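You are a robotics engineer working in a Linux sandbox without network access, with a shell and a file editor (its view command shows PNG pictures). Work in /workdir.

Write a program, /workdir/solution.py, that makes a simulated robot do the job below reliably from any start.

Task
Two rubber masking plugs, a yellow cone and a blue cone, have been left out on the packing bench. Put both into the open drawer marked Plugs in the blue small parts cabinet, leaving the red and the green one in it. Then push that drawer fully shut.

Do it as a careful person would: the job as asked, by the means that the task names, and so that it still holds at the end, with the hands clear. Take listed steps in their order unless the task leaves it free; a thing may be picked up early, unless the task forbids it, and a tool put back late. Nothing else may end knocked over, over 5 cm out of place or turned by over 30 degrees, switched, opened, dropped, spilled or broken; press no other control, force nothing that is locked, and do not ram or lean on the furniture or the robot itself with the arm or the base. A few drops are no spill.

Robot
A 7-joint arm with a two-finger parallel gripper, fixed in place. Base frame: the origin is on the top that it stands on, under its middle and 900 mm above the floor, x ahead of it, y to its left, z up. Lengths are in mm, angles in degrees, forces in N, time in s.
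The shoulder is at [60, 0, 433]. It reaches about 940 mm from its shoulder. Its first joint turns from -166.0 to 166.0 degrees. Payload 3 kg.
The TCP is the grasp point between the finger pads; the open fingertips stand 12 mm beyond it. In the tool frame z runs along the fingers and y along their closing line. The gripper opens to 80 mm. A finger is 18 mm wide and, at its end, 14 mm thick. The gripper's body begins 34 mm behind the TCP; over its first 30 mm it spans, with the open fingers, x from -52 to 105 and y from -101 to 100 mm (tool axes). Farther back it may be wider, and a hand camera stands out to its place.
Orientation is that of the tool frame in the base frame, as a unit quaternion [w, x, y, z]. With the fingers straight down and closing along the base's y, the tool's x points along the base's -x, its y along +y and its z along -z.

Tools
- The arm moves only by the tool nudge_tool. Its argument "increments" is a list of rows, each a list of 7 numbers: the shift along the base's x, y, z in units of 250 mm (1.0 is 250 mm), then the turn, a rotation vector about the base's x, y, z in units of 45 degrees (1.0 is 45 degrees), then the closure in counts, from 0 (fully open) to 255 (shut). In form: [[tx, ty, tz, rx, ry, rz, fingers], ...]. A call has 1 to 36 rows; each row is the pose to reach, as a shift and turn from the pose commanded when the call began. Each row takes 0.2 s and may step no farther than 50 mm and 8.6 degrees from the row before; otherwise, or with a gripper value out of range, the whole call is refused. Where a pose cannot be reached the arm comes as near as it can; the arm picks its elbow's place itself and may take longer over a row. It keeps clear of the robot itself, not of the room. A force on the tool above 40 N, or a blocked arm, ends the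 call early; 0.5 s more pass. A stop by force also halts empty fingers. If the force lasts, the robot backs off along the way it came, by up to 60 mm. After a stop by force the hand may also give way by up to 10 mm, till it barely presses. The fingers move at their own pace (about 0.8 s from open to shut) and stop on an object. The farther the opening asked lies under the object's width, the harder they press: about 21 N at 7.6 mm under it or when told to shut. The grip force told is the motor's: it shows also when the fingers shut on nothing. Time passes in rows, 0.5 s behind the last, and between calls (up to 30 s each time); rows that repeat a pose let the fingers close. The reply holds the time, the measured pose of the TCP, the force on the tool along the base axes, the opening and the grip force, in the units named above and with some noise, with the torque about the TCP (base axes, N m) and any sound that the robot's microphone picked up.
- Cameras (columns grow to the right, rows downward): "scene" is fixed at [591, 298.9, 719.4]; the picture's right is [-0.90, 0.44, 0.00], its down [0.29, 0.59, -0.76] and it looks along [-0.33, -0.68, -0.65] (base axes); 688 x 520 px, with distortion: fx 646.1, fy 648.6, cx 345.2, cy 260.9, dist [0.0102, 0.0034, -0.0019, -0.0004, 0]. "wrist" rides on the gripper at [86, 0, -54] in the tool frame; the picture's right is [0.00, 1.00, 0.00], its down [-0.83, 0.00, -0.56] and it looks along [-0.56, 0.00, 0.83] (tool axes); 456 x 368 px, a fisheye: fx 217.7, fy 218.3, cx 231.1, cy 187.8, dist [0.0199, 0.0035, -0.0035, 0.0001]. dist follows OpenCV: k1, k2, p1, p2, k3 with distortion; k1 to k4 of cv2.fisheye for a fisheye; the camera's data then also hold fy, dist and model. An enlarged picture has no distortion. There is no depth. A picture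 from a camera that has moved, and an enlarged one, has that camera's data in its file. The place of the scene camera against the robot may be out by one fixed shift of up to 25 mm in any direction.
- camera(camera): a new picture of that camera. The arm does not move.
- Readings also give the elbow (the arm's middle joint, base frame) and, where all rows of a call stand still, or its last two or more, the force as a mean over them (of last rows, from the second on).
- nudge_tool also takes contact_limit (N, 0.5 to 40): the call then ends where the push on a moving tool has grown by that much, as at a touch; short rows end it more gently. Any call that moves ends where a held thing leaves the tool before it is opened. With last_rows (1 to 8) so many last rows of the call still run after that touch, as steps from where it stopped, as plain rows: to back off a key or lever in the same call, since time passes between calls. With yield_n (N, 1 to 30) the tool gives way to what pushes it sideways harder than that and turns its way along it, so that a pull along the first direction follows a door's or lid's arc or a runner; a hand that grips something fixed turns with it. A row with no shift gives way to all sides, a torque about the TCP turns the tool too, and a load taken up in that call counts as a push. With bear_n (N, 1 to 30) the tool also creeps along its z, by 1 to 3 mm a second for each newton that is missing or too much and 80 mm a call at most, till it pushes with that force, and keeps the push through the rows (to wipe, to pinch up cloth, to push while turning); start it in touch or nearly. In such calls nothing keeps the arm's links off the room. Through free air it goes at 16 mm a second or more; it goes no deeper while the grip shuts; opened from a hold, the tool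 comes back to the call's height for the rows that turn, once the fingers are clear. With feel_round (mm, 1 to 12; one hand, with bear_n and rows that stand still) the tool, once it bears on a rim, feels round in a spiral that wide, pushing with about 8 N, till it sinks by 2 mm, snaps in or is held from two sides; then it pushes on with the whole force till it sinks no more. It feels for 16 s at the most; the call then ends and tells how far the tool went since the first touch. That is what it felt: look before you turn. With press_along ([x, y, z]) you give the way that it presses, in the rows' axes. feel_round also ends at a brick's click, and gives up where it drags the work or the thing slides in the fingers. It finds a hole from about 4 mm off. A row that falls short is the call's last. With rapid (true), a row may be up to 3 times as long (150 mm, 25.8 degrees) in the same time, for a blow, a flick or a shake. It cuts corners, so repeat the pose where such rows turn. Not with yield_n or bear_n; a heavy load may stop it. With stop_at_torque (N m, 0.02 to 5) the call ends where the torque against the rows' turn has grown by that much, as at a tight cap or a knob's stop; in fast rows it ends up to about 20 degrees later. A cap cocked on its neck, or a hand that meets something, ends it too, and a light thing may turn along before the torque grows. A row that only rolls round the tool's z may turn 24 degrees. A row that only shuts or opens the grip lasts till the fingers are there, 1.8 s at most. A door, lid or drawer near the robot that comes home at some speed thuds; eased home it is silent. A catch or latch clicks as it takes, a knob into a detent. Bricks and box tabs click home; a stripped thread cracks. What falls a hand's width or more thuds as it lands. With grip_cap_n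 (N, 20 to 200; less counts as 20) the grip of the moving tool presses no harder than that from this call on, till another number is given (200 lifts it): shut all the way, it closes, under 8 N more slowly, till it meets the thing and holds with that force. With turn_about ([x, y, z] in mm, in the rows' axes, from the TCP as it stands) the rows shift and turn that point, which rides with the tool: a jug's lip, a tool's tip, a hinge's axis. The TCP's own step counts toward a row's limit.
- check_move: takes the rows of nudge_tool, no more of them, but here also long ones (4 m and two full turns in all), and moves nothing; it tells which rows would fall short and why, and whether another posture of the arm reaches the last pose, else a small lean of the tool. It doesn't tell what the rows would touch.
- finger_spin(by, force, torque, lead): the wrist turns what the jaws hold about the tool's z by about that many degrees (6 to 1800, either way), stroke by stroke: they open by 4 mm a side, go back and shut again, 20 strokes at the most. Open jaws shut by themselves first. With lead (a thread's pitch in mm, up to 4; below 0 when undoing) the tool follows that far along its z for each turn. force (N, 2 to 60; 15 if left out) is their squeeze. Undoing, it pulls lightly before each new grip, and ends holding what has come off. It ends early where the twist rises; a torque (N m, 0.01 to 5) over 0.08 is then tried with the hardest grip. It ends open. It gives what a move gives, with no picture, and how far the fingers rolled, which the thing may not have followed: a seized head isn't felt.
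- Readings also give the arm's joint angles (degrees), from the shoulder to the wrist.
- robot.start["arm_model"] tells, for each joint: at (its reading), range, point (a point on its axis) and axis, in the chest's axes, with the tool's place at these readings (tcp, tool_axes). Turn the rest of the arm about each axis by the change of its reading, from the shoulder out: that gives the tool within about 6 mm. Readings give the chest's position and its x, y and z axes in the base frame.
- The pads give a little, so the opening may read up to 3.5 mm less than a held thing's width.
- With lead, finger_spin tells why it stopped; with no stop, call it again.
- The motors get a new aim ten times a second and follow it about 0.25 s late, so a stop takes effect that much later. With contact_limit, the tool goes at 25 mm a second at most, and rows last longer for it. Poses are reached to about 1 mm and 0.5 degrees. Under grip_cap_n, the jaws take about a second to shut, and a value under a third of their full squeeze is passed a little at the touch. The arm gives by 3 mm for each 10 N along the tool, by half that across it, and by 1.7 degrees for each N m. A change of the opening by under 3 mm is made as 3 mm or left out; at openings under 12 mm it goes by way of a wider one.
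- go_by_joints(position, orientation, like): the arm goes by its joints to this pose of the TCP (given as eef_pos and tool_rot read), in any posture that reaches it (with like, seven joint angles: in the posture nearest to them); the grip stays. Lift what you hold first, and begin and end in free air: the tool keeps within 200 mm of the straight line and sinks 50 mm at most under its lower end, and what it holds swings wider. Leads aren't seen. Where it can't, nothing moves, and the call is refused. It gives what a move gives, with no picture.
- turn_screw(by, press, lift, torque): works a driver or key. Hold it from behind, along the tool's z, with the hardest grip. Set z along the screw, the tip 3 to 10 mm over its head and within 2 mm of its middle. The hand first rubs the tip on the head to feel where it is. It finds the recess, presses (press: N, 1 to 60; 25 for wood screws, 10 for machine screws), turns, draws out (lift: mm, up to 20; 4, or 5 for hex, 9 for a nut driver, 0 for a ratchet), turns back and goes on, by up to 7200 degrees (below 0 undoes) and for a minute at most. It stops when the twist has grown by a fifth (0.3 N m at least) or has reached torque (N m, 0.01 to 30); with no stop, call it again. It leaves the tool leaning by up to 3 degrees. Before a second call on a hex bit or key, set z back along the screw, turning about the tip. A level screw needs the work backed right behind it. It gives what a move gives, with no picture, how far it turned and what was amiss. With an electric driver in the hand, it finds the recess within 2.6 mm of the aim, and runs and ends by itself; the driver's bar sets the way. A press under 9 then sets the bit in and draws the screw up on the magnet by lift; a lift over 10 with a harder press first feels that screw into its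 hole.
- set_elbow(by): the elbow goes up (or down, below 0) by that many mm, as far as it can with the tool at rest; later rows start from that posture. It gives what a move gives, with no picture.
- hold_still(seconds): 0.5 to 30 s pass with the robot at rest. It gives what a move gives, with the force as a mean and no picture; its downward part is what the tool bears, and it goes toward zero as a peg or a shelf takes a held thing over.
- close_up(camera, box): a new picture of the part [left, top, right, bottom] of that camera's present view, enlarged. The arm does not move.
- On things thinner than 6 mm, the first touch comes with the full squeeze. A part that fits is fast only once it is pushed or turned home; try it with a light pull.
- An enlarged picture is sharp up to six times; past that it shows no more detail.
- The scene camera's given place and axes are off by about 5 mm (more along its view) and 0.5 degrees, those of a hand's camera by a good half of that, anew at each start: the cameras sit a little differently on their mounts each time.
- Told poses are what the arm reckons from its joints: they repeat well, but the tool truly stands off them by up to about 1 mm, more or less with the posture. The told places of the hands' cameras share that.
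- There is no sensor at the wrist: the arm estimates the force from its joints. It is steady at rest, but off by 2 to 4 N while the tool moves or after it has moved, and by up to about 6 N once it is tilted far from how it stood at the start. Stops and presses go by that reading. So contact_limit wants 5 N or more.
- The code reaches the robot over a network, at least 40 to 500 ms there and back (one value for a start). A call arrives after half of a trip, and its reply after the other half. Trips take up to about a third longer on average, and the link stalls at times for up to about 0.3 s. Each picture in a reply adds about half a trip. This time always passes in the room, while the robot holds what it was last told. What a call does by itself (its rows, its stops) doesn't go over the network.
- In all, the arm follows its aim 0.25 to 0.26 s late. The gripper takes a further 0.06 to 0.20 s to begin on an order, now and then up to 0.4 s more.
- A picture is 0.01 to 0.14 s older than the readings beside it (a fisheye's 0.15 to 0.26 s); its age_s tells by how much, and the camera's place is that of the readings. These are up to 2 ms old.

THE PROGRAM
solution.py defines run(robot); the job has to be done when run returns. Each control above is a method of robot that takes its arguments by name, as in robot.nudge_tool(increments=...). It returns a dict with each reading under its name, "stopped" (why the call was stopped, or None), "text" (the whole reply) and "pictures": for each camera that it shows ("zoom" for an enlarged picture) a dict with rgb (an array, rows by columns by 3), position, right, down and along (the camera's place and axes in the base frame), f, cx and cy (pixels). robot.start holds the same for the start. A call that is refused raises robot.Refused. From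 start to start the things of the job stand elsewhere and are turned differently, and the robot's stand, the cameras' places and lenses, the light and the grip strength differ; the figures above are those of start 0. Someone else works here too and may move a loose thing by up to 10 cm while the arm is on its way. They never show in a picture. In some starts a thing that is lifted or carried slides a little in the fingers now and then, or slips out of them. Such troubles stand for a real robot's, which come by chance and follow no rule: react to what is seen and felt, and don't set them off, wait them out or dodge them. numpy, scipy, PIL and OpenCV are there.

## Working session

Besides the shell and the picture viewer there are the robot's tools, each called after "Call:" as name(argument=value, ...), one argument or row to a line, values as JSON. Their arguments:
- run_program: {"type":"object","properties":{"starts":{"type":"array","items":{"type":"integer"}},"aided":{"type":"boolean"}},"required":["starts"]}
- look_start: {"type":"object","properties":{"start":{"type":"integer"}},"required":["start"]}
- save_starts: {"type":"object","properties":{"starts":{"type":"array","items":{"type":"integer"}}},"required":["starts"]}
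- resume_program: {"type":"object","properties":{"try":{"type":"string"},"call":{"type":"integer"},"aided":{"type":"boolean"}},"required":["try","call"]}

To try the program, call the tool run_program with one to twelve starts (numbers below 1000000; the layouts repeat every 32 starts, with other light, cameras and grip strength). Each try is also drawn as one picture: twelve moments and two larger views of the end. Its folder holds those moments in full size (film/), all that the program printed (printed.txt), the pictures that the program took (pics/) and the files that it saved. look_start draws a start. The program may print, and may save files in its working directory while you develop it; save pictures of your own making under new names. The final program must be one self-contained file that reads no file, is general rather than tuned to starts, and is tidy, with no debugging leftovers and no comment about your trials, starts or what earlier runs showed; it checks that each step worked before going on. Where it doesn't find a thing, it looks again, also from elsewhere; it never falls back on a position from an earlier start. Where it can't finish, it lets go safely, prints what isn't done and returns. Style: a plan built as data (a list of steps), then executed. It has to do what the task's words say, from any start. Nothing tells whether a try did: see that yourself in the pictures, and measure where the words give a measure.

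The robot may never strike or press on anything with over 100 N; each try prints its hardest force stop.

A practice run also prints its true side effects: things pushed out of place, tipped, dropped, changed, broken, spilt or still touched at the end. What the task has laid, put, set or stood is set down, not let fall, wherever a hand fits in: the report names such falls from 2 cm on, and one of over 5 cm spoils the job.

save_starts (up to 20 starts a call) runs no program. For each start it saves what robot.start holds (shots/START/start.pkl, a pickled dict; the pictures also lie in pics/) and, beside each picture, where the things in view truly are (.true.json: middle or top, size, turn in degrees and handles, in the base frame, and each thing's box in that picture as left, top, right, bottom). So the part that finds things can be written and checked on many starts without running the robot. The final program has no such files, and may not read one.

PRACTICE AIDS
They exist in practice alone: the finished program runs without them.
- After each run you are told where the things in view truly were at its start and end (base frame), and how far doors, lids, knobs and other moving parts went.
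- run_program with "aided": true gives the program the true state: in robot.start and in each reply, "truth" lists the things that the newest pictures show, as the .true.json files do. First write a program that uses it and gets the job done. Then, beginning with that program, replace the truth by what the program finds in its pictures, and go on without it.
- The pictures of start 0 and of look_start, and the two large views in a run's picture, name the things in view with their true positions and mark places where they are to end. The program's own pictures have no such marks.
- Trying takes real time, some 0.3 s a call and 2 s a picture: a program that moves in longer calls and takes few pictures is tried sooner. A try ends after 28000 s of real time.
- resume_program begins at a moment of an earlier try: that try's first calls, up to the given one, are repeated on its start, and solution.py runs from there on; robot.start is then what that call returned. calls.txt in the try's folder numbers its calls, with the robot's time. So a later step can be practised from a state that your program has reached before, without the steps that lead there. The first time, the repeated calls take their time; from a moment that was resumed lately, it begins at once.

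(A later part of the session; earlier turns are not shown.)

```bash
cd /workdir; cat src/60_cabinet.py src/70_things.py src/80_moves.py
```

```text
# ---------------------------------------------------------------- finding the cabinet

GAP, RIM, STEP, BAR, OUTLINE = range(5)


def cabinet_lines():
    """Points on the cabinet's lines: place at slide 0, the axis along the line, its kind, whether it slides."""
    lines = [((-560, 0, 10.8 + ROW * k), (400, 0, 10.8 + ROW * k), GAP, 0) for k in (1, 2, 3)]
    lines += [((COLUMN * k, 0, 100 if abs(k) < 1 else 20), (COLUMN * k, 0, 345), GAP, 0) for k in np.arange(-2.5, 2)]
    lines += [((-560, 0, z), (400, 0, z), OUTLINE, 0) for z in (6, CABINET_TOP - 3)]
    lines += [((-PANEL_HALF + 5, -2, PANEL_TOP), (PANEL_HALF - 5, -2, PANEL_TOP), RIM, 1),
              ((-PANEL_HALF + 5, 0, PANEL_FOOT), (PANEL_HALF - 5, 0, PANEL_FOOT), STEP, 1),
              ((-24, BAR_OUT, BAR_Z), (24, BAR_OUT, BAR_Z), BAR, 1)]
    for side in (-1, 1):
        wall = side * (WALL_IN + WALL_OUT) / 2
        lines += [((wall, -115, WALL_TOP), (wall, -12, WALL_TOP), RIM, 1),
                  ((side * PANEL_HALF, -2, PANEL_FOOT + 4), (side * PANEL_HALF, -2, PANEL_TOP - 4), STEP, 1),
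                  ((side * BAR_HALF, 6, BAR_Z), (side * BAR_HALF, 22, BAR_Z), BAR, 1)]
    rows = []
    for a, b, kind, slides in lines:
        span = np.subtract(b, a)
        points = np.linspace(a, b, 2 + int(span.max() / (6 if slides else 14)))
        rows += [(*p, span.argmax(), kind, slides) for p in points]
    rows = np.array(rows)
    return rows[:, :3], rows[:, 3].astype(int), rows[:, 4].astype(int), rows[:, 5] > 0


LINE_POINTS, LINE_AXIS, LINE_KIND, LINE_SLIDES = cabinet_lines()


def edge_planes(view):
    """For each pixel: how sharp an edge it shows, its ray, and the normal of the plane through edge and eye."""
    logs = view.logs(0.9)
    gx, gy = cv2.Sobel(logs, -1, 1, 0) / 8, cv2.Sobel(logs, -1, 0, 1) / 8
    xx, xy, yy = (cv2.GaussianBlur((a * b).mean(2), (0, 0), 1.6) for a, b in ((gx, gx), (gx, gy), (gy, gy)))
    angle = np.arctan2(2 * xy, xx - yy) / 2
    sharp = np.sqrt(np.maximum(np.hypot(xx - yy, 2 * xy) - 0.4 * (xx + yy), 0))
    pixels = np.dstack(np.meshgrid(np.arange(logs.shape[1]), np.arange(logs.shape[0])))
    rays = view.rays(pixels)
    normals = unit(np.cross(rays, view.rays(pixels + np.dstack([-np.sin(angle), np.cos(angle)]))))
    return sharp / (sharp + 0.03), rays, normals


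def fit_to_line(rays, normals, direction, slack):
    return np.exp(-(normals @ direction) ** 2 / np.maximum(1 - (rays @ direction) ** 2, 1e-3) / slack ** 2)


def spot_cabinet(view):
    """Search one picture for the cabinet by its lines. Gives the best match and its strength."""
    sharp, rays, normals = edge_planes(view)
    strong = (sharp > 0.45) & (fit_to_line(rays, normals, UP, 0.1) < 0.3)
    yaws = np.arange(0, 180, 0.5)
    votes = fit_to_line(rays[strong][::3], normals[strong][::3], heading(yaws).T, 0.04).sum(0)
    peak = yaws[(votes + 0.5 * np.roll(votes, 180)).argmax()]
    lifts = [0] if view.hand else np.arange(-30, 31, 5)
    best = (-np.inf, None)
    for yaw in peak + np.arange(0, 360, 90):
        frame = Frame(0, 0, yaw)
        maps = [(sharp * fit_to_line(rays, normals, d, 0.2)).astype(np.float32) for d in frame.axes.T]
        maps = [cv2.GaussianBlur(m, (0, 0), 1.5) - cv2.GaussianBlur(m, (0, 0), 12) for m in maps]

        def match(points, axis, shifts):
            pixels = view.project(frame.to_base(points + shifts[:, None])).astype(np.float32)
            return sum(cv2.remap(maps[k], pixels[:, axis == k], None, cv2.INTER_LINEAR).sum(1) for k in set(axis))

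        eye, aim = frame.local([view.eye, view.on_level(view.lens[1], 100)])
        depths = grid([aim[0]], np.arange(-700, min(-80, eye[1] - 30), 4), lifts)
        if not len(depths):
            continue
        rows = (LINE_AXIS == 0) & ~LINE_SLIDES
        depths = depths[np.argsort(-match(LINE_POINTS[rows], LINE_AXIS[rows], depths))[:3 + 2 * len(lifts)]]
        shifts = (depths[:, None] + grid(np.arange(-500, 500, 5), [0], [0])).reshape(-1, 3)
        fixed = match(LINE_POINTS[~LINE_SLIDES], LINE_AXIS[~LINE_SLIDES], shifts)
        for slide in np.arange(110, DRAWER_TRAVEL, 10):
            total = fixed + 1.5 * match(LINE_POINTS[LINE_SLIDES], LINE_AXIS[LINE_SLIDES], shifts + [0, slide, 0])
            if total.max() > best[0]:
                best = total.max(), Cabinet(*frame.to_base(shifts[total.argmax()])[:2], yaw, slide)
    return best[1], best[0]


def line_points(cabinet):
    return cabinet.to_base(LINE_POINTS + np.outer(LINE_SLIDES, [0, cabinet.slide, 0]))


def line_responses(view, cabinet, offsets):
    """How much the picture looks like each point's line at offsets across it; and the pixels and directions."""
    points, grey = line_points(cabinet), view.logs(0.7).mean(2)
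    at = view.project(points)
    along = unit(view.project(points + cabinet.axes.T[LINE_AXIS]) - at)
    across = along[:, ::-1] * [1, -1]
    scale = (view.lens[0][0] / np.linalg.norm(points - view.eye, axis=1))[:, None]

    def profile(aside):
        pixels = at[:, None] + across[:, None] * (offsets + aside)[..., None]
        return sum(sample(grey, pixels + k * along[:, None]) for k in (-1.5, 0, 1.5)) / 3

    def step(aside):
        return np.abs(profile(aside + 1) - profile(aside - 1))

    middle, left, right = (profile(k * (2.5 * scale + 1.2)) for k in (0, -1, 1))
    kinds = [np.minimum(left, right) - middle, middle - np.maximum(left, right), step(0 * scale),
             np.sqrt(step(BAR_RADIUS * scale) * step(-BAR_RADIUS * scale)), 0 * middle]
    return np.choose(LINE_KIND[:, None], kinds) * view.shows(points, Room(cabinet))[:, None], at, across


def fit_cabinet(views, cabinet, mount):
    """Fit the cabinet and the mount of the hand's camera to the lines in the views. Also gives the share matched."""
    x = np.r_[cabinet.x, cabinet.y, cabinet.yaw, cabinet.slide, mount]
    prior, doubt = np.r_[x[:4], np.zeros(6)], np.array([30, 30, 5, 30, 1.5, 1.5, 1.5, 0.15, 0.15, 0.15])
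    for reach in (6, 4, 2.5, 2):
        offsets, marks = np.arange(-reach, reach + 0.1, 0.25), []
        for view in views:
            response, at, across = line_responses(view.remounted(x[4:]), Cabinet(*x[:4]), offsets)
            peak = response.argmax(1)
            good = (response.max(1) > 0.08) & (peak > 0) & (peak < len(offsets) - 1)
            marks.append((view, good, (at + across * offsets[peak, None])[good], across[good]))

        def misfit(x):
            points = line_points(Cabinet(*x[:4]))
            return np.concatenate([((view.remounted(x[4:]).project(points[good]) - seen) * across).sum(1)
                                   for view, good, seen, across in marks] + [(x - prior) / doubt * 0.4])

        fit = least_squares(misfit, x, loss='soft_l1', f_scale=0.4)
        x = fit.x
    cabinet = Cabinet(*x[:4])
    expected = sum((view.shows(line_points(cabinet), Room(cabinet)) & (LINE_KIND != OUTLINE)).sum() for view in views)
    return cabinet, x[4:], (np.abs(fit.fun[:-10]) < 0.8).sum() / max(expected, 100)


def measure_slide(view, cabinet):
    """How far the drawer stands out: as is known, unless the lines of its panel and handle clearly show otherwise."""
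    front = LINE_SLIDES & (LINE_POINTS[:, 1] > -5)
    upright = LINE_AXIS == 2
    groups = [LINE_KIND == RIM, (LINE_KIND == STEP) & upright, (LINE_KIND == STEP) & ~upright, LINE_KIND == BAR]

    def match(slide):
        response = line_responses(view, replace(cabinet, slide=slide), np.array([-0.5, 0, 0.5]))[0].max(1)
        total = sum(np.clip(response[front & group] / 0.15, 0, 1).mean() for group in groups)
        return total + 0.3 * (abs(slide - cabinet.slide) < 13)

    seen = max(np.arange(0.0, DRAWER_TRAVEL + 1, 2), key=match)
    return seen if abs(seen - cabinet.slide) >= 13 else cabinet.slide


# ---------------------------------------------------------------- finding plugs and clutter

COLOURS = {
    'yellow': lambda red, blue: (blue < -0.65) & (red > -0.3) & (red < -0.35 * blue),
    'blue': lambda red, blue: (blue - red > 0.6) & (blue > 0.25),
    'red': lambda red, blue: (red > 0.5) & (blue > -0.45 * red),
    'green': lambda red, blue: (red < -0.45) & (blue < 0.15),
}
BENCH_LOW, BENCH_HIGH = np.array([-560, 5]), np.array([200, 385])
COMPASS = heading(np.arange(0, 360, 22.5))[:, :2]


@dataclass(frozen=True)
class Sighting:
    """A blob of a plug's colour: its pixels, and the plug's middle if it rests on the bench or in the drawer."""
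    view: View
    pixels: np.ndarray
    place: np.ndarray
    floor: float

    def agrees(self, p):
        ray = unit(self.place - self.view.eye)
        return np.linalg.norm(np.cross(p - self.view.eye, ray)) < 11


def blobs(mask, least):
    count, labels, stats, _ = cv2.connectedComponentsWithStats(mask.astype(np.uint8))
    return [np.argwhere(labels == k)[:, ::-1] for k in range(1, count) if stats[k, cv2.CC_STAT_AREA] >= least]


def sight_plugs(view, room, mask):
    """The blobs of the mask that can be a plug by their place and size, the likeliest first."""
    found = []
    for pixels in blobs(mask, 12):
        for floor in (DRAWER_FLOOR, 0.0):
            place = view.on_level(pixels.mean(0), floor + PLUG_HEIGHT / 2)
            local = room.cabinet.local(place)[:2]
            on_bench = (BENCH_LOW < local).all() and (local < BENCH_HIGH).all() and not room.cabinet.holds(place)
            if not (room.cabinet.holds(place) if floor else on_bench):
                continue
            rims = Plug(place, UP).rims()
            outline = cv2.convexHull(view.project(rims).astype(np.float32))
            size = len(pixels) / max(cv2.contourArea(outline), 1)
            if 0.2 < size < 1.8 and view.shows(np.vstack([rims, place]), room).mean() > 0.2:
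                found.append((abs(np.log(size)), Sighting(view, pixels, place, floor)))
                break
    return [sighting for _, sighting in sorted(found, key=lambda f: f[0])]


def outline_misfit(points, view, pixels):
    """How far the outline of the points overshoots the pixels, in each direction of the picture."""
    return (view.project(points) @ COMPASS.T).max(0) - (pixels @ COMPASS.T).max(0) - 0.5


def outline_shown(points, view, room):
    """The directions in which nothing cuts the outline of the points."""
    outer = points[(view.project(points) @ COMPASS.T).argmax(0)]
    return view.shows(outer + 3 * unit(outer - points.mean(0)) * [1, 1, 0], room)


def fit_plug(sightings, room):
    """Fit a standing, an upturned and a lying cone to the sightings, and take the one that fits best."""
    first, fits = sightings[0], []
    slope = (PLUG_FOOT - PLUG_TIP) / PLUG_HEIGHT

    def standing(x):
        return Plug(np.r_[x[:2], first.floor + PLUG_HEIGHT / 2], UP)

    def upturned(x):
        return replace(standing(x), axis=-UP)

    def lying(x):
        return Plug(np.r_[x[:2], first.floor + (PLUG_FOOT + PLUG_TIP) / 2], unit(heading(x[3]) - slope * UP))

    for shape, turn, doubt in [(standing, 0, 1), (upturned, 0, 2)] + [(lying, turn, 1.7) for turn in range(0, 360, 90)]:
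        x = np.r_[first.place[:2], 0, turn]
        for _ in range(2):
            shown = [outline_shown(shape(x).rims(), s.view, room) for s in sightings]

            def misfit(x):
                rims = shape(x).rims()
                return np.concatenate([(outline_misfit(rims, s.view, s.pixels) - x[2])[use]
                                       for s, use in zip(sightings, shown)]
                                      + [[x[2] - 0.3, (x[3] - turn) / 500], (x[:2] - first.place[:2]) / 15])

            fit = least_squares(misfit, x, loss='cauchy', f_scale=0.8, x_scale=[1, 1, 0.5, 10], max_nfev=25)
            x = fit.x
        fits.append((doubt * (fit.cost / len(fit.fun) + 0.04), shape(x)))
    return min(fits, key=lambda f: f[0])[1]


def brown_mask(view, room):
    """Where the view shows card and packing paper, with tape and highlights filled in."""
    red, blue = view.tints(room)
    plugs = np.uint8(COLOURS['yellow'](red, blue) | COLOURS['red'](red, blue))
    brown = (cv2.GaussianBlur(red - blue, (0, 0), 0.8) > 0.17) & (red > 0.04)
    brown &= cv2.dilate(plugs, np.ones((7, 7))) == 0
    mask = np.zeros(brown.shape, np.uint8)
    for pixels in blobs(cv2.morphologyEx(np.uint8(brown), cv2.MORPH_OPEN, np.ones((3, 3))), 60):
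        cv2.fillConvexPoly(mask, cv2.convexHull(pixels.astype(np.int32)), 1)
    return mask


def find_clutter(views, cabinet):
    """Carve the space over the bench by the brown patches in the views, and box what is left."""
    room, cell = Room(cabinet), 3.0
    masks = [brown_mask(view, room) for view in views]
    us, vs = np.arange(-480, 460, cell), np.arange(10, 420, cell)
    floor = cabinet.to_base(grid(us, vs, [0]))
    height, left = np.zeros(len(floor)), np.arange(len(floor))
    for z in np.arange(8, 130, 3):
        points, votes, carved = floor[left] + z * UP, 0, False
        for view, mask in zip(views, masks):
            shown, brown = view.shows(points, room), sample(mask, view.project(points)) > 0
            votes, carved = votes + (shown & brown), carved | (shown & ~brown)
        left = left[~carved & (votes > 0)]
        height[left] = z
    height, blocks = height.reshape(len(us), len(vs)), []
    for cells in blobs(cv2.morphologyEx(np.uint8(height > 15), cv2.MORPH_OPEN, np.ones((5, 5))), 150):
        tops = np.sort(height[cells[:, 1], cells[:, 0]])[::-1]
        top = tops[(tops * np.arange(len(tops)) ** 1.5).argmax()]
        cells = cells[height[cells[:, 1], cells[:, 0]] >= top]
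        corners = cabinet.to_base(np.c_[us[cells[:, 1]], vs[cells[:, 0]], 0 * cells[:, 0]])[:, :2]
        (x, y), (length, width), yaw = cv2.minAreaRect(np.float32(corners))
        blocks.append(Block(x, y, yaw, length - cell, width - cell, max(top, 0.4 * max(length, width))))
    return tuple(blocks)


# ---------------------------------------------------------------- choosing grasps, places and pushes

SQUARE = 18.0       # A plug taken with no more pitch than this can go straight into the drawer.
NARROW, WIDE, HELD = 36.0, 80.0, 19.0
FINGERTIP, DEEP, SHALLOW = 12.0, 17.0, 2.0
STRIP_BACK, STRIP_HALF, STRIP_LOW = 92.0, 28.0, 40.5
TIGHTEST = -3.5


def grasp_poses(plug, x):
    """Poses and costs for rows of yaw, pitch, roll, the depth of the grip and a shift along the pads."""
    yaw, pitch, roll, depth, along = x.T
    R = tool_axes(yaw, pitch, roll)
    middle = plug.centre + np.outer(PLUG_HEIGHT / 2 - depth / 2, UP)
    back = FINGERTIP - depth / 2 - PLUG_TIP * np.abs(R[:, 2, 1])
    p = middle - R[..., 2] * back[:, None] + R[..., 0] * along[:, None]
    cost = (0.05 * np.abs(pitch) + 3 * (np.abs(pitch) > SQUARE) + 0.13 * np.abs(roll) + 0.6 * np.abs(along)
            + 0.2 * (DEEP - depth) + 0.03 * (DEEP - depth) ** 2 + 1.5 * np.maximum(4 - depth, 0))
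    if plug.lying:
        turn = np.degrees(np.arcsin(np.abs(R[..., 1] @ plug.axis)))
        skew = np.minimum(turn, 90 - turn)
        cost += 0.015 * skew ** 2 + 3 * (turn > 45) + 4 * np.maximum(DEEP - 3 - depth, 0)
    return p, R, cost


def unlike(q):
    """The first postures of a list, leaving out those that have three close ones before them."""
    keep = []
    for k in range(len(q)):
        if len(keep) < 30 and (np.abs(q[keep] - q[k]).max(1) < 25).sum() < 3:
            keep.append(k)
    return keep


def rank_grasps(room, plug, near):
    """Rank the plain grasps of a plug. Where those are tight, search all that can hold it and refine the best."""
    room = replace(room, openings=(NARROW, HELD))
    x = grid(np.arange(0, 360, 7.5) + room.cabinet.yaw % 7.5, np.arange(-60, 46, 15), [0], [DEEP], [0])
    q, pose, gap, merit = ranked = rank_poses(room, *grasp_poses(plug, x), 13, near)
    if len(gap) and gap[0] >= 11:
        return ranked
    low, high = [-360, -70, -30, SHALLOW, -5], [360, 70, 30, DEEP, 5]
    x = np.vstack([x, RANDOM.uniform(low, high, (12000, 5))])
    q, pose, gap, merit = rank_poses(room, *grasp_poses(plug, x), 13, near, most=1500)
    x = x[pose]
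    for spread in 0.8 ** np.arange(14):
        x, q, gap, merit = (a[unlike(q)] for a in (x, q, gap, merit))
        noise = RANDOM.normal(size=(30 * len(x), 6)) * spread * [6, 5, 5, 2, 1.5, 10]
        varied = np.clip(x.repeat(30, 0) + noise[:, :5], low, high)
        p, R, cost = grasp_poses(plug, varied)
        joints, ok = solve_joints(q.repeat(30, 0) + np.outer(noise[:, 5], np.eye(7)[2]), p, R, 8, keep_third=True)
        gaps = room.clearance(joints[ok])
        merits = gap_worth(gaps, 13) - cost[ok] - posture_cost(joints[ok], near)
        order = np.argsort(-np.r_[merit, merits])
        x, q, gap, merit = (np.concatenate(pair)[order]
                            for pair in ((x, varied[ok]), (q, joints[ok]), (gap, gaps), (merit, merits)))
    return q, np.arange(len(q)), gap, merit


def plan_grasp(room, plug, start):
    """The best way to a grasp, or None."""
    with_plug = replace(room, plugs=room.plugs + (plug,), openings=(NARROW,))
    return find_way(with_plug, start, rank_grasps(room, plug, start), TIGHTEST)


def held_plug(plug, p, R):
    """The plug in the tool frame, once the jaws have centred it."""
    axis = plug.axis @ R
    return Plug((plug.centre - p) @ R * [1, 0, 1], unit(axis * [1, abs(axis[1]) > 0.8, 1]))


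def resting_height(load, R):
    """How far the TCP is over the floor when the load rests on it."""
    return -(load.rims() @ R[..., 2, :].T).min(0)


def way_into_drawer(room, start, p):
    """The way straight down to p. Only the strip behind the panel leaves room for the hand, and only crosswise."""
    bare, R = replace(room, plugs=()), tool_axes([room.cabinet.yaw + 90])
    return find_way(bare, start, rank_poses(bare, p[None], R, np.zeros(1), 15, start, hand=False), TIGHTEST, 80)


def plan_stowing(room, start, avoid):
    """The way to a place in the drawer where load and fingers are clear of the walls and of the other plugs."""
    cabinet, R = room.cabinet, tool_axes(room.cabinet.yaw + 90)
    reach = STRIP_HALF - room.openings[0] / 2
    spots = grid(np.linspace(-reach, reach, 13), np.arange(STRIP_BACK, cabinet.slide - 26),
                 [max(DRAWER_FLOOR + resting_height(room.load, R), STRIP_LOW)])
    p = cabinet.to_base(spots)
    own = np.vstack([finger_balls(*room.openings), room.load.balls()])
    other = np.vstack([plug.balls() for plug in room.plugs] + [(0, 0, 1e4, 0)])
    apart = np.linalg.norm((p[:, None] + own[:, :3] @ R.T)[:, :, None] - other[:, :3], axis=-1)
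    apart = (apart - own[:, 3:] - other[:, 3]).min((1, 2))
    cost = -np.minimum(apart, 7) + 0.15 * np.abs(np.abs(spots[:, 0]) - 11) + 0.15 * np.abs(spots[:, 1] - 98)
    for place in avoid:
        cost += 4 * (np.linalg.norm((p - place)[:, :2], axis=1) < 5)
    return way_into_drawer(room, start, p[cost.argmin()])


def plan_sweep(room, start, plug):
    """The way for shut fingers to come down beside a plug in the drawer, and where they end to push it aside."""
    cabinet = room.cabinet
    u, v, _ = cabinet.local(plug.centre)
    side, v = np.copysign(1, u), np.clip(v, STRIP_BACK + 3, cabinet.slide - 29)
    first, last = cabinet.to_base([[side * max(abs(u) - 33, 2 - STRIP_HALF), v, STRIP_LOW + 1],
                                   [side * 11, v, STRIP_LOW + 1]])
    return way_into_drawer(room, start, first), last


def plan_relay(room, open_slide, start, pitch):
    """The way to set the load down where it can be taken again with the fingers straight down."""
    cabinet = replace(room.cabinet, slide=open_slide)
    u, v, yaw = grid(np.arange(-280, 60, 20), np.arange(150, 310, 20), np.arange(0, 360, 45)).T
    places = cabinet.to_base(np.c_[u, v, 0 * u + 21])
    far = 0.02 * np.linalg.norm(places - tool_pose(start)[0], axis=1) + 0.02 * np.abs(v - 200)
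    pose = rank_poses(replace(room, cabinet=cabinet, load=None, openings=(NARROW,)), places,
                      tool_axes(cabinet.yaw + yaw), far, 18, start)[1]
    spots = pose // 8
    spots = spots[np.sort(np.unique(spots, return_index=True)[1])[:14]] * 8
    rank, yaw, tilt = grid(np.arange(len(spots)), np.arange(0, 360, 15), [0, 10, 20]).T
    R = tool_axes(cabinet.yaw + yaw, pitch - np.sign(pitch) * tilt)
    p = places[spots[rank.astype(int)]] * [1, 1, 0] - R @ room.load.centre * [1, 1, 0]
    p[:, 2] = resting_height(room.load, R)
    return find_way(room, start, rank_poses(room, p, R, 0.2 * (rank + tilt), 13, start), TIGHTEST, straight=15)


def plan_slide(room, start, target):
    """The way to the handle's bar, to push or draw it with shut fingers; and the TCP's v at the end of that."""
    cabinet = room.cabinet
    way = np.sign(target - cabinet.slide)
    steep = grid([-12, 0, 12], [90, 270], [-25, -15, 0, 15, 25])
    flat = grid([-12, 0, 12], np.arange(225, 316, 15), [-52, -57, -62, -68])
    u, yaw, pitch = (steep if way > 0 else np.vstack([steep, flat])).T
    R = tool_axes(cabinet.yaw + yaw, pitch)
    z = BAR_Z + np.where(pitch < -40, 17 * np.cos(np.radians(pitch)), 3)
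    balls = finger_balls(0)
    tips = balls[:, :3] @ R.transpose(0, 2, 1) @ cabinet.axes
    chord = (balls[:, 3] + BAR_RADIUS) ** 2 - (tips[..., 2] + z[:, None] - BAR_Z) ** 2
    v = BAR_OUT - way * np.where(chord > 0, way * tips[..., 1] + np.sqrt(np.abs(chord)), 0).max(1)
    q, pose = postures(cabinet.to_base(np.c_[u, v + target, z]), R)
    gap = np.full(len(q), np.inf)
    for slide in np.linspace(target, cabinet.slide - way * (3 if way > 0 else 8), 10):
        q, ok = solve_joints(q, cabinet.to_base(np.c_[u, v + slide, z])[pose], R[pose], 4)
        moved = replace(room, cabinet=replace(cabinet, slide=np.clip(slide, *sorted([target, cabinet.slide]))),
                        handle=False)
        gap = np.minimum(gap, np.where(ok, np.minimum(moved.clearance(q), 2 * joint_room(q)), -99))
    merit = gap_worth(gap, 13) - 0.05 * np.abs(yaw[pose] % 180 - 90) - 0.1 * np.abs(u[pose]) - posture_cost(q, start)
    order = np.argsort(-merit)
    found = find_way(room, start, (q[order], pose[order], gap[order], merit[order]), 0)
    return found, (v[found.choice] + target if found else None)
```

```bash
cd /workdir; cat src/90_job.py; cat dev/trace.py
```

```text
# ---------------------------------------------------------------- the job

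# Places to look from: u, v and z of the TCP, the camera's side as a turn from u, and the pitch.
OVERVIEW, FRONT, INSIDE = (-50, 250, 410, 90, 5), (-20, 200, 190, 90, 0), (0, 160, 170, 270, -19)
SURVEY = [FRONT, (-130, 210, 230, 180, 0), INSIDE, (-90, 210, 230, 0, 10)]
SEARCH = [(-150, 150, 140, 0, 15), (-200, 230, 330, 90, -10), (-130, 260, 150, 45, 15), (-220, 170, 300, 270, -20),
          (90, 220, 230, 135, 0), (60, 240, 240, 20, 0)]
LOOSE = ('blue', 'yellow')
OPEN, EASED = 130.0, 66.0
PUSH, ATTEMPTS = 30.0, 14


class Job:
    """The steps of the job, and what has been seen so far."""

    def __init__(self, robot):
        self.robot, self.arm = robot, Arm(robot)
        self.cabinet, self.mount, self.clutter = None, np.zeros(6), ()
        self.plugs, self.sightings, self.stale = {}, {}, False

    def room(self, without=(), **changes):
        plugs = tuple(plug for colour, plug in self.plugs.items() if colour not in without)
        return replace(Room(self.cabinet, self.clutter, plugs), **changes)

    @property
    def open(self):
        return self.cabinet.slide > OPEN - 5

    def stowed(self, colour):
        return colour in self.plugs and self.cabinet.holds(self.plugs[colour].centre)

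    def contents(self):
        return [colour for colour in self.plugs if self.stowed(colour)]

    # Looking

    def snapshot(self):
        picture = self.robot.camera(camera='wrist')['pictures']['wrist']
        return View.of(picture, (self.arm.p, self.arm.R, self.arm.width))

    def go_to(self, station, room):
        """Take the hand to a place to look from, or as near to it as there is room."""
        change = grid([0, -50, 50, 120], [0, 40, 80], [0, 50, 100], [0, -20, 20, -40, 40], [0, -15, 15])
        x, cabinet = change + station, room.cabinet
        ranked = rank_poses(room, cabinet.to_base(x[:, :3]), tool_axes(cabinet.yaw + x[:, 3], x[:, 4]),
                            np.abs(change) @ [0.05, 0.05, 0.05, 0.15, 0.1], 35, self.arm.q)
        way = find_way(room, self.arm.q, ranked, ROOMY)
        if not way:
            raise Setback('there is no way to a place to look from')
        self.arm.travel(way.route)

    def view_from(self, station):
        self.go_to(station, self.room())
        self.arm.grip(WIDE)
        return self.snapshot()

    def notice(self, view):
        """Bring the places of the plugs up to date with a new view."""
        view, room = view.remounted(self.mount), self.room()
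        tints = view.tints(room)
        for colour, test in COLOURS.items():
            seen, known = sight_plugs(view, room, test(*tints)), self.plugs.get(colour)
            same = [s for s in seen if known and s.agrees(known.centre)]
            if known and not same and not view.shows(known.rims(), room).all():
                continue
            if not seen:
                self.forget(colour)
                continue
            newest = (same or seen)[0]
            earlier = self.sightings.get(colour, []) if same else []
            self.sightings[colour] = [newest] + earlier[:3]
            self.plugs[colour] = fit_plug(self.sightings[colour], room)

    def forget(self, colour):
        self.plugs.pop(colour, None)
        self.sightings.pop(colour, None)

    def survey(self, views=()):
        """Look from all sides: fit the cabinet, box the clutter and find the plugs anew."""
        views = [*views, *map(self.view_from, SURVEY)]
        cabinet, mount, share = fit_cabinet(views, self.cabinet, self.mount)
        if share < 0.35:
            raise Setback('the cabinet does not match the pictures')
        slide = measure_slide(views[-len(SURVEY)].remounted(mount), cabinet)
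        if slide != cabinet.slide:
            cabinet, mount, _ = fit_cabinet(views, replace(cabinet, slide=slide), mount)
        self.cabinet, self.mount = cabinet, mount
        self.clutter = find_clutter([view.remounted(mount) for view in views], cabinet)
        self.plugs, self.sightings, self.stale = {}, {}, False
        for view in views:
            self.notice(view)

    def search(self, colour):
        if colour not in self.plugs:
            self.survey()
        for station in SEARCH:
            if colour not in self.plugs:
                self.notice(self.view_from(station))
        if colour not in self.plugs:
            raise Unfinished(f'the {colour} plug is nowhere to be seen')
        return self.plugs[colour]

    def confirm(self, colour, plug):
        """Look once more. Tells whether the plug is just where the plan has it."""
        self.notice(self.snapshot())
        now = self.plugs.get(colour)
        if not now or np.linalg.norm((now.centre - plug.centre)[:2]) > 12:
            raise Setback(f'the {colour} plug is not where it was')
        return np.linalg.norm((now.centre - plug.centre)[:2]) < 3 and abs(now.axis @ plug.axis) > 0.9

    # Handling

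    def approach(self, way, opening):
        self.arm.travel(way.route)
        self.arm.grip(opening)

    def reach(self, way, what, part=slice(None)):
        if not self.arm.enter(way.room, way.p[part], way.R[part]):
            raise Setback(f'the hand met something on its way to {what}')

    def pick(self, colour, way):
        """Take the plug and lift it. Gives it as it sits in the hand, or None if a closer look asks for a new plan."""
        arm, plug = self.arm, self.plugs[colour]
        near = max(1, int((np.linalg.norm(way.p - way.p[-1], axis=1) > 38).sum()))
        self.approach(way, NARROW)
        for part in (slice(near), slice(near, None)):
            if not self.confirm(colour, plug):
                arm.leave()
                return None
            self.reach(way, f'the {colour} plug', part)
        if arm.p[2] > max(way.p[-1, 2] + 2.5, PLUG_HEIGHT):
            raise Setback(f'the fingers do not get far enough down the {colour} plug')
        load = held_plug(self.plugs[colour], arm.p, arm.R)
        self.forget(colour)
        arm.close()
        arm.leave()
        self.check_hold(colour)
        return load

    def check_hold(self, colour):
        if not self.arm.holding:
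            raise Setback(f'the {colour} plug is not between the fingers')

    def set_down(self, colour, way, slack):
        """Lower the plug by the planned way and let go, if it stops within slack of the end. Tells whether it did."""
        arm = self.arm
        arm.travel(way.route)
        self.check_hold(colour)
        arm.enter(way.room, way.p, way.R)
        self.check_hold(colour)
        down = arm.near(way.p[-1], slack)
        if down:
            load = way.room.load
            self.plugs[colour] = Plug(way.p[-1] + way.R[-1] @ load.centre, way.R[-1] @ load.axis)
            arm.grip(arm.width + 6)
        arm.leave()
        return down

    def put_down(self, colour, load, pitch):
        """Set the held plug in the drawer if grasp and drawer allow it, else on a free part of the bench."""
        tried = []
        for slack in (8, 12, 17):
            room = self.room(load=load, openings=(self.arm.width + 6,))
            direct = abs(pitch) <= SQUARE and self.open
            way = plan_stowing(room, self.arm.q, tried) if direct else plan_relay(room, OPEN, self.arm.q, pitch)
            if way and self.set_down(colour, way, slack):
                return direct
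            tried += [way.p[-1]] if way else []
        raise Setback(f'the {colour} plug could not be set down')

    def slide_drawer(self, target):
        """Push or draw the drawer by its handle, then look how far it stands out."""
        arm, cabinet = self.arm, self.cabinet
        way, end = plan_slide(self.room(self.contents(), openings=(0.0,)), arm.q, target)
        if not way:
            raise Setback("there is no way to the drawer's handle")
        self.approach(way, 0.0)
        self.reach(way, "the drawer's handle")
        out = cabinet.axes[:, 1]
        first = arm.p
        goal = first + out * (end - cabinet.local(first)[1])
        if target:
            arm.move(goal + out * np.sign(target - cabinet.slide), step=5, contact_limit=PUSH)
        else:
            arm.move(goal + 6 * out, step=5, contact_limit=PUSH)
            arm.move(goal - 14 * out, step=1.5, contact_limit=float(np.clip(PUSH - arm.force @ out, 8, PUSH)))
        moved = cabinet.local(arm.p)[1] - end + target - cabinet.slide
        self.shift_drawer(np.clip(cabinet.slide + moved, 0, DRAWER_TRAVEL))
        if abs(arm.R[2, 2]) > 0.8:
            arm.move(arm.p - out * np.sign(moved) * 4)
            arm.trail = [(p + out * (cabinet.local(arm.p)[1] - cabinet.local(first)[1]), R) for p, R in arm.trail]
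        else:
            arm.move(first)
        arm.leave()
        self.shift_drawer(measure_slide(self.view_from(FRONT).remounted(self.mount), self.cabinet))

    def shift_drawer(self, slide):
        """Note that the drawer, with all that lies in it, now stands out by slide."""
        shift = self.cabinet.axes[:, 1] * (slide - self.cabinet.slide)
        for colour in self.contents():
            self.plugs[colour] = replace(self.plugs[colour], centre=self.plugs[colour].centre + shift)
            self.sightings.pop(colour, None)
        self.cabinet = replace(self.cabinet, slide=slide)

    def let_go(self):
        """Get the hand empty and out of any tight place; a held plug is first lowered to the bench."""
        arm = self.arm
        arm.leave()
        if arm.holding:
            way = plan_relay(self.room(load=Plug(np.array([0, 0, 8.0]), -UP), openings=(NARROW,)), OPEN, arm.q, 0)
            if way:
                arm.travel(way.route)
                arm.enter(way.room, way.p, way.R)
            arm.grip(NARROW)
            arm.leave()

    # The steps

    def find_cabinet(self):
        arm = self.arm
        arm.move(np.r_[arm.p[:2], 480], step=40)
        guess, _ = spot_cabinet(View.of(self.robot.camera(camera='scene')['pictures']['scene']))
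        for swing in (0, 40, -40, 80, -80):
            turned = Frame(0, 0, swing).to_base([guess.x, guess.y, 0])
            self.go_to(OVERVIEW, Room(Cabinet(*turned[:2], guess.yaw + swing, guess.slide)))
            view = self.snapshot()
            self.cabinet, strength = spot_cabinet(view)
            if strength > 95:
                self.survey([view])
                return True
        raise Setback('the cabinet with its open drawer is not in view')

    def choose_grasp(self, colour):
        """Plan the grasp with the drawer open or, where the open drawer is in the way, with it eased in."""
        def room(slide):
            return self.room([colour], cabinet=replace(self.cabinet, slide=slide))

        def helps(eased):
            crowded = replace(eased.room, cabinet=wide.cabinet).clearance(eased.q).min() < eased.gap - 4
            return crowded and plan_slide(replace(eased.room, plugs=(), openings=(0.0,)), arm.q, OPEN)[0]

        arm, plug, slide = self.arm, self.plugs[colour], self.cabinet.slide
        wide = room(slide if self.open else OPEN)
        way = plan_grasp(wide, plug, arm.q)
        if not way or way.gap < (5 if self.open else 9):
            eased = plan_grasp(room(slide if slide < EASED + 10 else EASED), plug, arm.q)
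            if eased and (not way or eased.gap > way.gap + 4) and (not self.open or helps(eased)):
                return eased
        if not way:
            raise Setback(f'the hand has no room to take the {colour} plug')
        return way

    def stow(self, colour):
        """Fetch the plug and put it down, till a look shows it in the drawer."""
        self.search(colour)
        if self.stowed(colour):
            return True
        way = self.choose_grasp(colour)
        if way.room.cabinet != self.cabinet:
            self.slide_drawer(way.room.cabinet.slide)
            self.stale = True
        elif load := self.pick(colour, way):
            if self.put_down(colour, load, np.degrees(np.arcsin(-way.R[-1, 2, 0]))):
                self.forget(colour)
                self.notice(self.view_from(INSIDE))
        return False

    def make_room(self, colour):
        """Push the plug toward the drawer's wall, so that the fingers fit in beside it with the next one."""
        arm, plug = self.arm, self.search(colour)
        u, v, _ = self.cabinet.local(plug.centre)
        if abs(u) > 24 or v < STRIP_BACK - 12:
            return True
        way, end = plan_sweep(self.room(openings=(0.0,)), arm.q, plug)
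        if not way:
            raise Setback('there is no way into the drawer')
        self.approach(way, 0.0)
        self.reach(way, f'the side of the {colour} plug')
        arm.move(end, step=5, contact_limit=TOUCH)
        arm.move(way.p[-1], step=10)
        arm.leave()
        self.forget(colour)
        self.notice(self.view_from(INSIDE))
        return False

    def check_drawer(self):
        """Make sure that both loose plugs are seen in the drawer."""
        self.notice(self.view_from(INSIDE))
        for colour in LOOSE:
            if not self.stowed(colour):
                self.stow(colour)
                return False
        return True

    def shut(self):
        self.slide_drawer(0)
        return self.cabinet.slide < 2


PLAN = [
    ('find the cabinet and the plugs', Job.find_cabinet, ()),
    ('put the blue plug into the drawer', Job.stow, ('blue',)),
    ('make room beside it', Job.make_room, ('blue',)),
    ('put the yellow plug into the drawer', Job.stow, ('yellow',)),
    ('see that the plugs are in the drawer', Job.check_drawer, ()),
    ('push the drawer shut', Job.shut, ()),
]


def carry_out(job, step, args):
    """Repeat a step till it reports that its aim is reached. After a setback, look at everything anew."""
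    trouble = 'it did not get there'
    for _ in range(ATTEMPTS):
        try:
            if job.stale:
                job.let_go()
                if job.cabinet:
                    job.survey()
            if step(job, *args):
                return
        except (Setback, job.robot.Refused) as setback:
            trouble, job.stale = setback, True
            print(f'  setback: {setback}')
    raise Unfinished(trouble)


def run(robot):
    job = Job(robot)
    for done, (name, step, args) in enumerate(PLAN):
        try:
            carry_out(job, step, args)
            print(f'done: {name}')
        except Unfinished as reason:
            print(f"not done ({reason}): {'; '.join(name for name, _, _ in PLAN[done:])}")
            with suppress(Setback, Unfinished, robot.Refused):
                job.let_go()
            return


import pickle as _pk, time as _time, traceback as _tb
np.set_printoptions(precision=1,suppress=True,linewidth=200)
_LOG=open('log.txt','w');_SHOTS=[];_J=[]
def _log(*a): print(*a,file=_LOG,flush=True)
def _desc(w):
    if not w: return 'NONE'
    cab=w.room.cabinet;e=Rotation.from_matrix(cab.axes.T@w.R[-1]@np.diag([1,-1,-1])).as_euler('ZYX',degrees=True)
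    return f'gap {w.gap:.1f} m {w.merit:.0f} {cab.local(w.p[-1])} ypr {e.round()} s {cab.slide:.0f} n {len(w.route)}/{len(w.p)} q {w.route[-1].round()}'
def _wrap(name):
    f=globals()[name]
    def g(*a,**k):
        t=_time.time();r=f(*a,**k);_log(name,_desc(r[0] if isinstance(r,tuple) else r),'%.0fs'%(_time.time()-t));return r
    globals()[name]=g
for _n in ('plan_grasp','plan_stowing','plan_relay','plan_slide','plan_sweep'): _wrap(_n)
def _wrap2(name,fmt):
    f=globals()[name]
    def g(*a,**k):
        r=f(*a,**k);_log(name,fmt(r));return r
    globals()[name]=g
_wrap2('spot_cabinet',lambda r:(np.array([r[0].x,r[0].y,r[0].yaw,r[0].slide]),round(r[1])))
_wrap2('fit_cabinet',lambda r:(np.array([r[0].x,r[0].y,r[0].yaw,r[0].slide]),r[1],round(r[2],2)))
_wrap2('measure_slide',lambda r:r)
_wrap2('find_clutter',lambda r:[np.array([b.x,b.y,b.yaw,b.length,b.width,b.top]).round().astype(int).tolist() for b in r])
_snap,_notice,_init,_run=Job.snapshot,Job.notice,Job.__init__,run
def _s(self):
    v=_snap(self);_SHOTS.append(dict(pic=v.picture,hand=v.hand,t=self.arm.reading['t']));return v
def _n2(self,view):
    _notice(self,view)
    _log('  see',' '.join(f'{c[0]}{self.cabinet.local(p.centre)}{"" if p.axis[2]>.7 else p.axis}x{len(self.sightings.get(c,[]))}' for c,p in self.plugs.items()))
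def _i(self,robot): _init(self,robot);_J.append(self)
Job.snapshot,Job.notice,Job.__init__=_s,_n2,_i
class _Spy:
    def __init__(s,r): s.r=r;s.start=r.start;s.Refused=r.Refused;s.n=0
    def __getattr__(s,n):
        f=getattr(s.r,n)
        def g(**k):
            s.n+=1
            try: r=f(**k)
            except s.r.Refused as e: _log(s.n,n,'REFUSED',e);raise
            if n=='check_move': _log('  check',r['text'][:110])
            elif 'eef_pos' in r:
                j=_J[0];p=np.array(r['eef_pos']);p=j.cabinet.local(p) if j.cabinet else p
                snd=r['text'][r['text'].lower().find('sound'):][:60] if 'sound' in r['text'].lower() else ''
                if n=='nudge_tool' or r['stopped']: _log(f' {s.n}',n[:5],p,'w',r['grip_width'],'F',r['force'],np.round(r['joint angles']).astype(int),(r['stopped'] or '')[:90],snd,r['text'][r['text'].find('out of reach')-20:][:130] if 'out of reach' in r['text'] else '')
            return r
        return g
_print=print
def print(*a,**k):
    _print(*a,**k)
    if 'file' not in k: _log(*a)
def run(robot):
    t=_time.time()
    try: _run(_Spy(robot))
    finally:
        j=_J[0];_pk.dump(dict(shots=_SHOTS,cab=j.cabinet and (j.cabinet.x,j.cabinet.y,j.cabinet.yaw),mount=j.mount),open('shots.pkl','wb'));_log('real %.0fs'%(_time.time()-t))
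```

```bash
cd /workdir; cat lg.sh; ./lg.sh 025_start131 | grep -v '^ see\|^find_cl\|^fit_cab\|^measure' | cut -c1-200 | head -90
```

```text
#!/bin/bash
# compact log
sed -E 's/ \[[- 0-9]+\] (stopped[^;]{0,45})?.*$/ \1/; s/ q \[.*\] / /; s/ +/ /g; s/\[ /[/g' /workdir/runs/$1/log.txt | sed -n "${2:-1},${3:-400}p" | cut -c1-150
 1 nudge [386.7 195.3 479.7] w 79.9 F [0.1, -0.5, -0.9] 
spot_cabinet (array([276. , 406.8, 90. , 130. ]), 117)
spot_cabinet (array([271.6, 414.1, 89.5, 130. ]), 117)
done: find the cabinet and the plugs
plan_grasp gap 7.8 m 2 [-119.4 195.8 20.1] ypr [137. -15. 1.] s 130 n 1/8 7s
 17 nudge [-108. 199.1 109. ] w 36.0 F [-0.3, 0.7, 2.1] 
 19 nudge [-107.7 199.7 67.3] w 36.0 F [-0.9, 0.0, 2.3] 
 21 nudge [-118.9 195.9 19.4] w 36.0 F [0.5, 1.0, 3.0] 
 22 nudge [-118.9 195.9 19.3] w 16.7 F [0.3, 1.2, 2.8] 
 23 nudge [-108.3 199. 109.6] w 16.7 F [0.3, 0.6, -0.9] 
plan_stowing gap 5.1 m 11 [-11.1 98. 43. ] ypr [90. 0. -0.] s 130 n 1/10 0s
 25 nudge [-10.8 98.4 63.7] w 16.7 F [-1.4, 2.0, 1.3] 
 26 nudge [-11.3 98.4 42.9] w 16.7 F [-0.4, 0.1, 2.2] 
 27 nudge [-11.3 98.4 42.9] w 22.8 F [-0.3, -0.2, 2.2] 
 28 nudge [-10.9 117.4 143.2] w 22.8 F [-0.4, -0.9, -0.6] 
 32 nudge [0. 160.3 170.2] w 79.9 F [-1.7, 0.1, 0.8] 
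done: put the blue plug into the drawer
plan_sweep gap 3.5 m 8 [20.3 95.6 41.5] ypr [90. 0. 0.] s 130 n 2/12 0s
 37 nudge [20.4 114.8 142.9] w 0.0 F [-1.1, 0.6, -0.2] 
 38 nudge [20.4 95.9 76.1] w 0.0 F [1.0, -1.3, 1.7] 
 39 nudge [20. 95.8 41.5] w 0.0 F [0.1, 1.6, 1.5] 
 40 nudge [-10.6 95.6 40.8] w 0.0 F [-1.7, 1.6, 0.7] 
 41 nudge [20.1 96. 42. ] w 0.0 F [0.6, -1.8, -0.2] 
 42 nudge [20.5 113.8 142.4] w 0.0 F [0.5, -0.9, -0.8] 
 46 nudge [-0.1 160.1 170.1] w 79.9 F [-0.6, 0.6, -0.8] 
done: make room beside it
plan_grasp gap -2.0 m -47 [-308.8 120.2 32.7] ypr [87. -18. 18.] s 130 n 2/34 24s
plan_grasp gap -1.8 m -47 [-308.7 119.3 33.2] ypr [88. -18. 18.] s 66 n 2/36 9s
 53 nudge [-252.5 80.4 176.2] w 36.0 F [-1.8, 0.6, 1.9] 
 setback: the arm has drifted into a posture that leaves no room
 59 nudge [-20.2 199.9 190.2] w 79.9 F [-0.7, 0.3, -0.5] 
plan_grasp gap -1.5 m -45 [-307.5 119. 33.2] ypr [88. -18. 18.] s 130 n 2/30 10s
plan_grasp gap -2.5 m -52 [-307.7 120.3 32.2] ypr [88. -18. 18.] s 66 n 2/33 7s
 73 nudge [-260.5 90. 172.9] w 36.0 F [-0.2, 3.3, 0.2] 
 75 nudge [-281.8 95.1 86.5] w 36.0 F [-0.1, 0.6, 1.2] 
 76 nudge [-305.5 101.1 67.7] w 36.0 F [-0.7, 0.6, 2.6] 
 78 nudge [-309.2 108.9 52.7] w 36.0 F [1.1, -1.3, 2.0] stopped in row 6: the arm was blocked (forearm on so
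 setback: the hand met something on its way to the yellow plug
 79 nudge [-260.7 90.3 173.4] w 36.0 F [0.1, 0.0, 0.0] 
 84 nudge [-20.1 200. 190.1] w 79.9 F [0.2, 2.8, -0.6] 
plan_grasp gap -1.7 m -46 [-306.6 118.8 33.2] ypr [88. -18. 18.] s 130 n 2/33 10s
plan_grasp gap -1.8 m -46 [-306.6 118.9 33. ] ypr [88. -18. 18.] s 66 n 2/32 7s
 98 nudge [-230.8 98.5 173.3] w 35.7 F [-1.1, -1.1, 1.6] 
 100 nudge [-270.1 91. 96. ] w 35.7 F [0.9, 0.6, 0.8] 
 101 nudge [-296. 101.2 70.8] w 35.7 F [0.3, 1.2, 1.3] 
 103 nudge [-300.6 115.1 41.9] w 35.7 F [0.3, -1.2, 0.9] 
 104 nudge [-304.5 116.6 36.4] w 35.7 F [0.2, 0.7, 1.9] 
 105 nudge [-306.2 117.6 34.8] w 35.7 F [0.0, 0.8, 1.6] 
 106 nudge [-306.1 117.6 34.7] w 14.3 F [0.2, 0.7, 0.6] 
 107 nudge [-243.3 91. 151.2] w 13.9 F [0.3, -0.1, -1.0] 
 108 nudge [-231.6 98.8 172.4] w 13.9 F [0.9, 0.8, 1.5] 
plan_stowing gap 7.5 m 13 [12. 102. 58.2] ypr [90. 0. 0.] s 130 n 2/8 0s
 112 nudge [12.4 103.1 57.5] w 13.9 F [-0.1, 0.4, -0.3] 
 113 nudge [12.5 102.9 57.8] w 20.1 F [-0.3, 0.5, 0.6] 
 114 nudge [11.6 112.4 148.4] w 20.1 F [1.7, 1.7, 0.4] 
 117 nudge [-0.1 159.9 169.8] w 79.9 F [1.3, -0.3, 1.3] 
done: put the yellow plug into the drawer
done: see that the plugs are in the drawer
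plan_slide gap 6.7 m 12 [-0. 185.2 49.5] ypr [-75. -52. 0.] s 130 n 1/6 1s
 122 nudge [-0.3 194. 113.6] w 0.0 F [0.2, 1.4, 0.2] 
 123 nudge [0.3 184.5 49.5] w 0.0 F [-1.9, 0.9, 3.0] 
 124 nudge [-0.5 55.8 49.1] w 0.0 F [-3.1, -1.5, 2.2] 
 125 nudge [0. 43.7 49.3] w 0.0 F [-24.1, -3.0, 2.8] 
 126 nudge [1.5 172.1 50.4] w 0.0 F [2.2, 0.8, 1.1] 
 127 nudge [-0.6 194.1 113.2] w 0.0 F [-1.1, -0.4, -0.3] 
 130 nudge [-20.4 199.7 190.1] w 79.6 F [-0.1, -0.4, -0.3] 
done: push the drawer shut
real 480s
```

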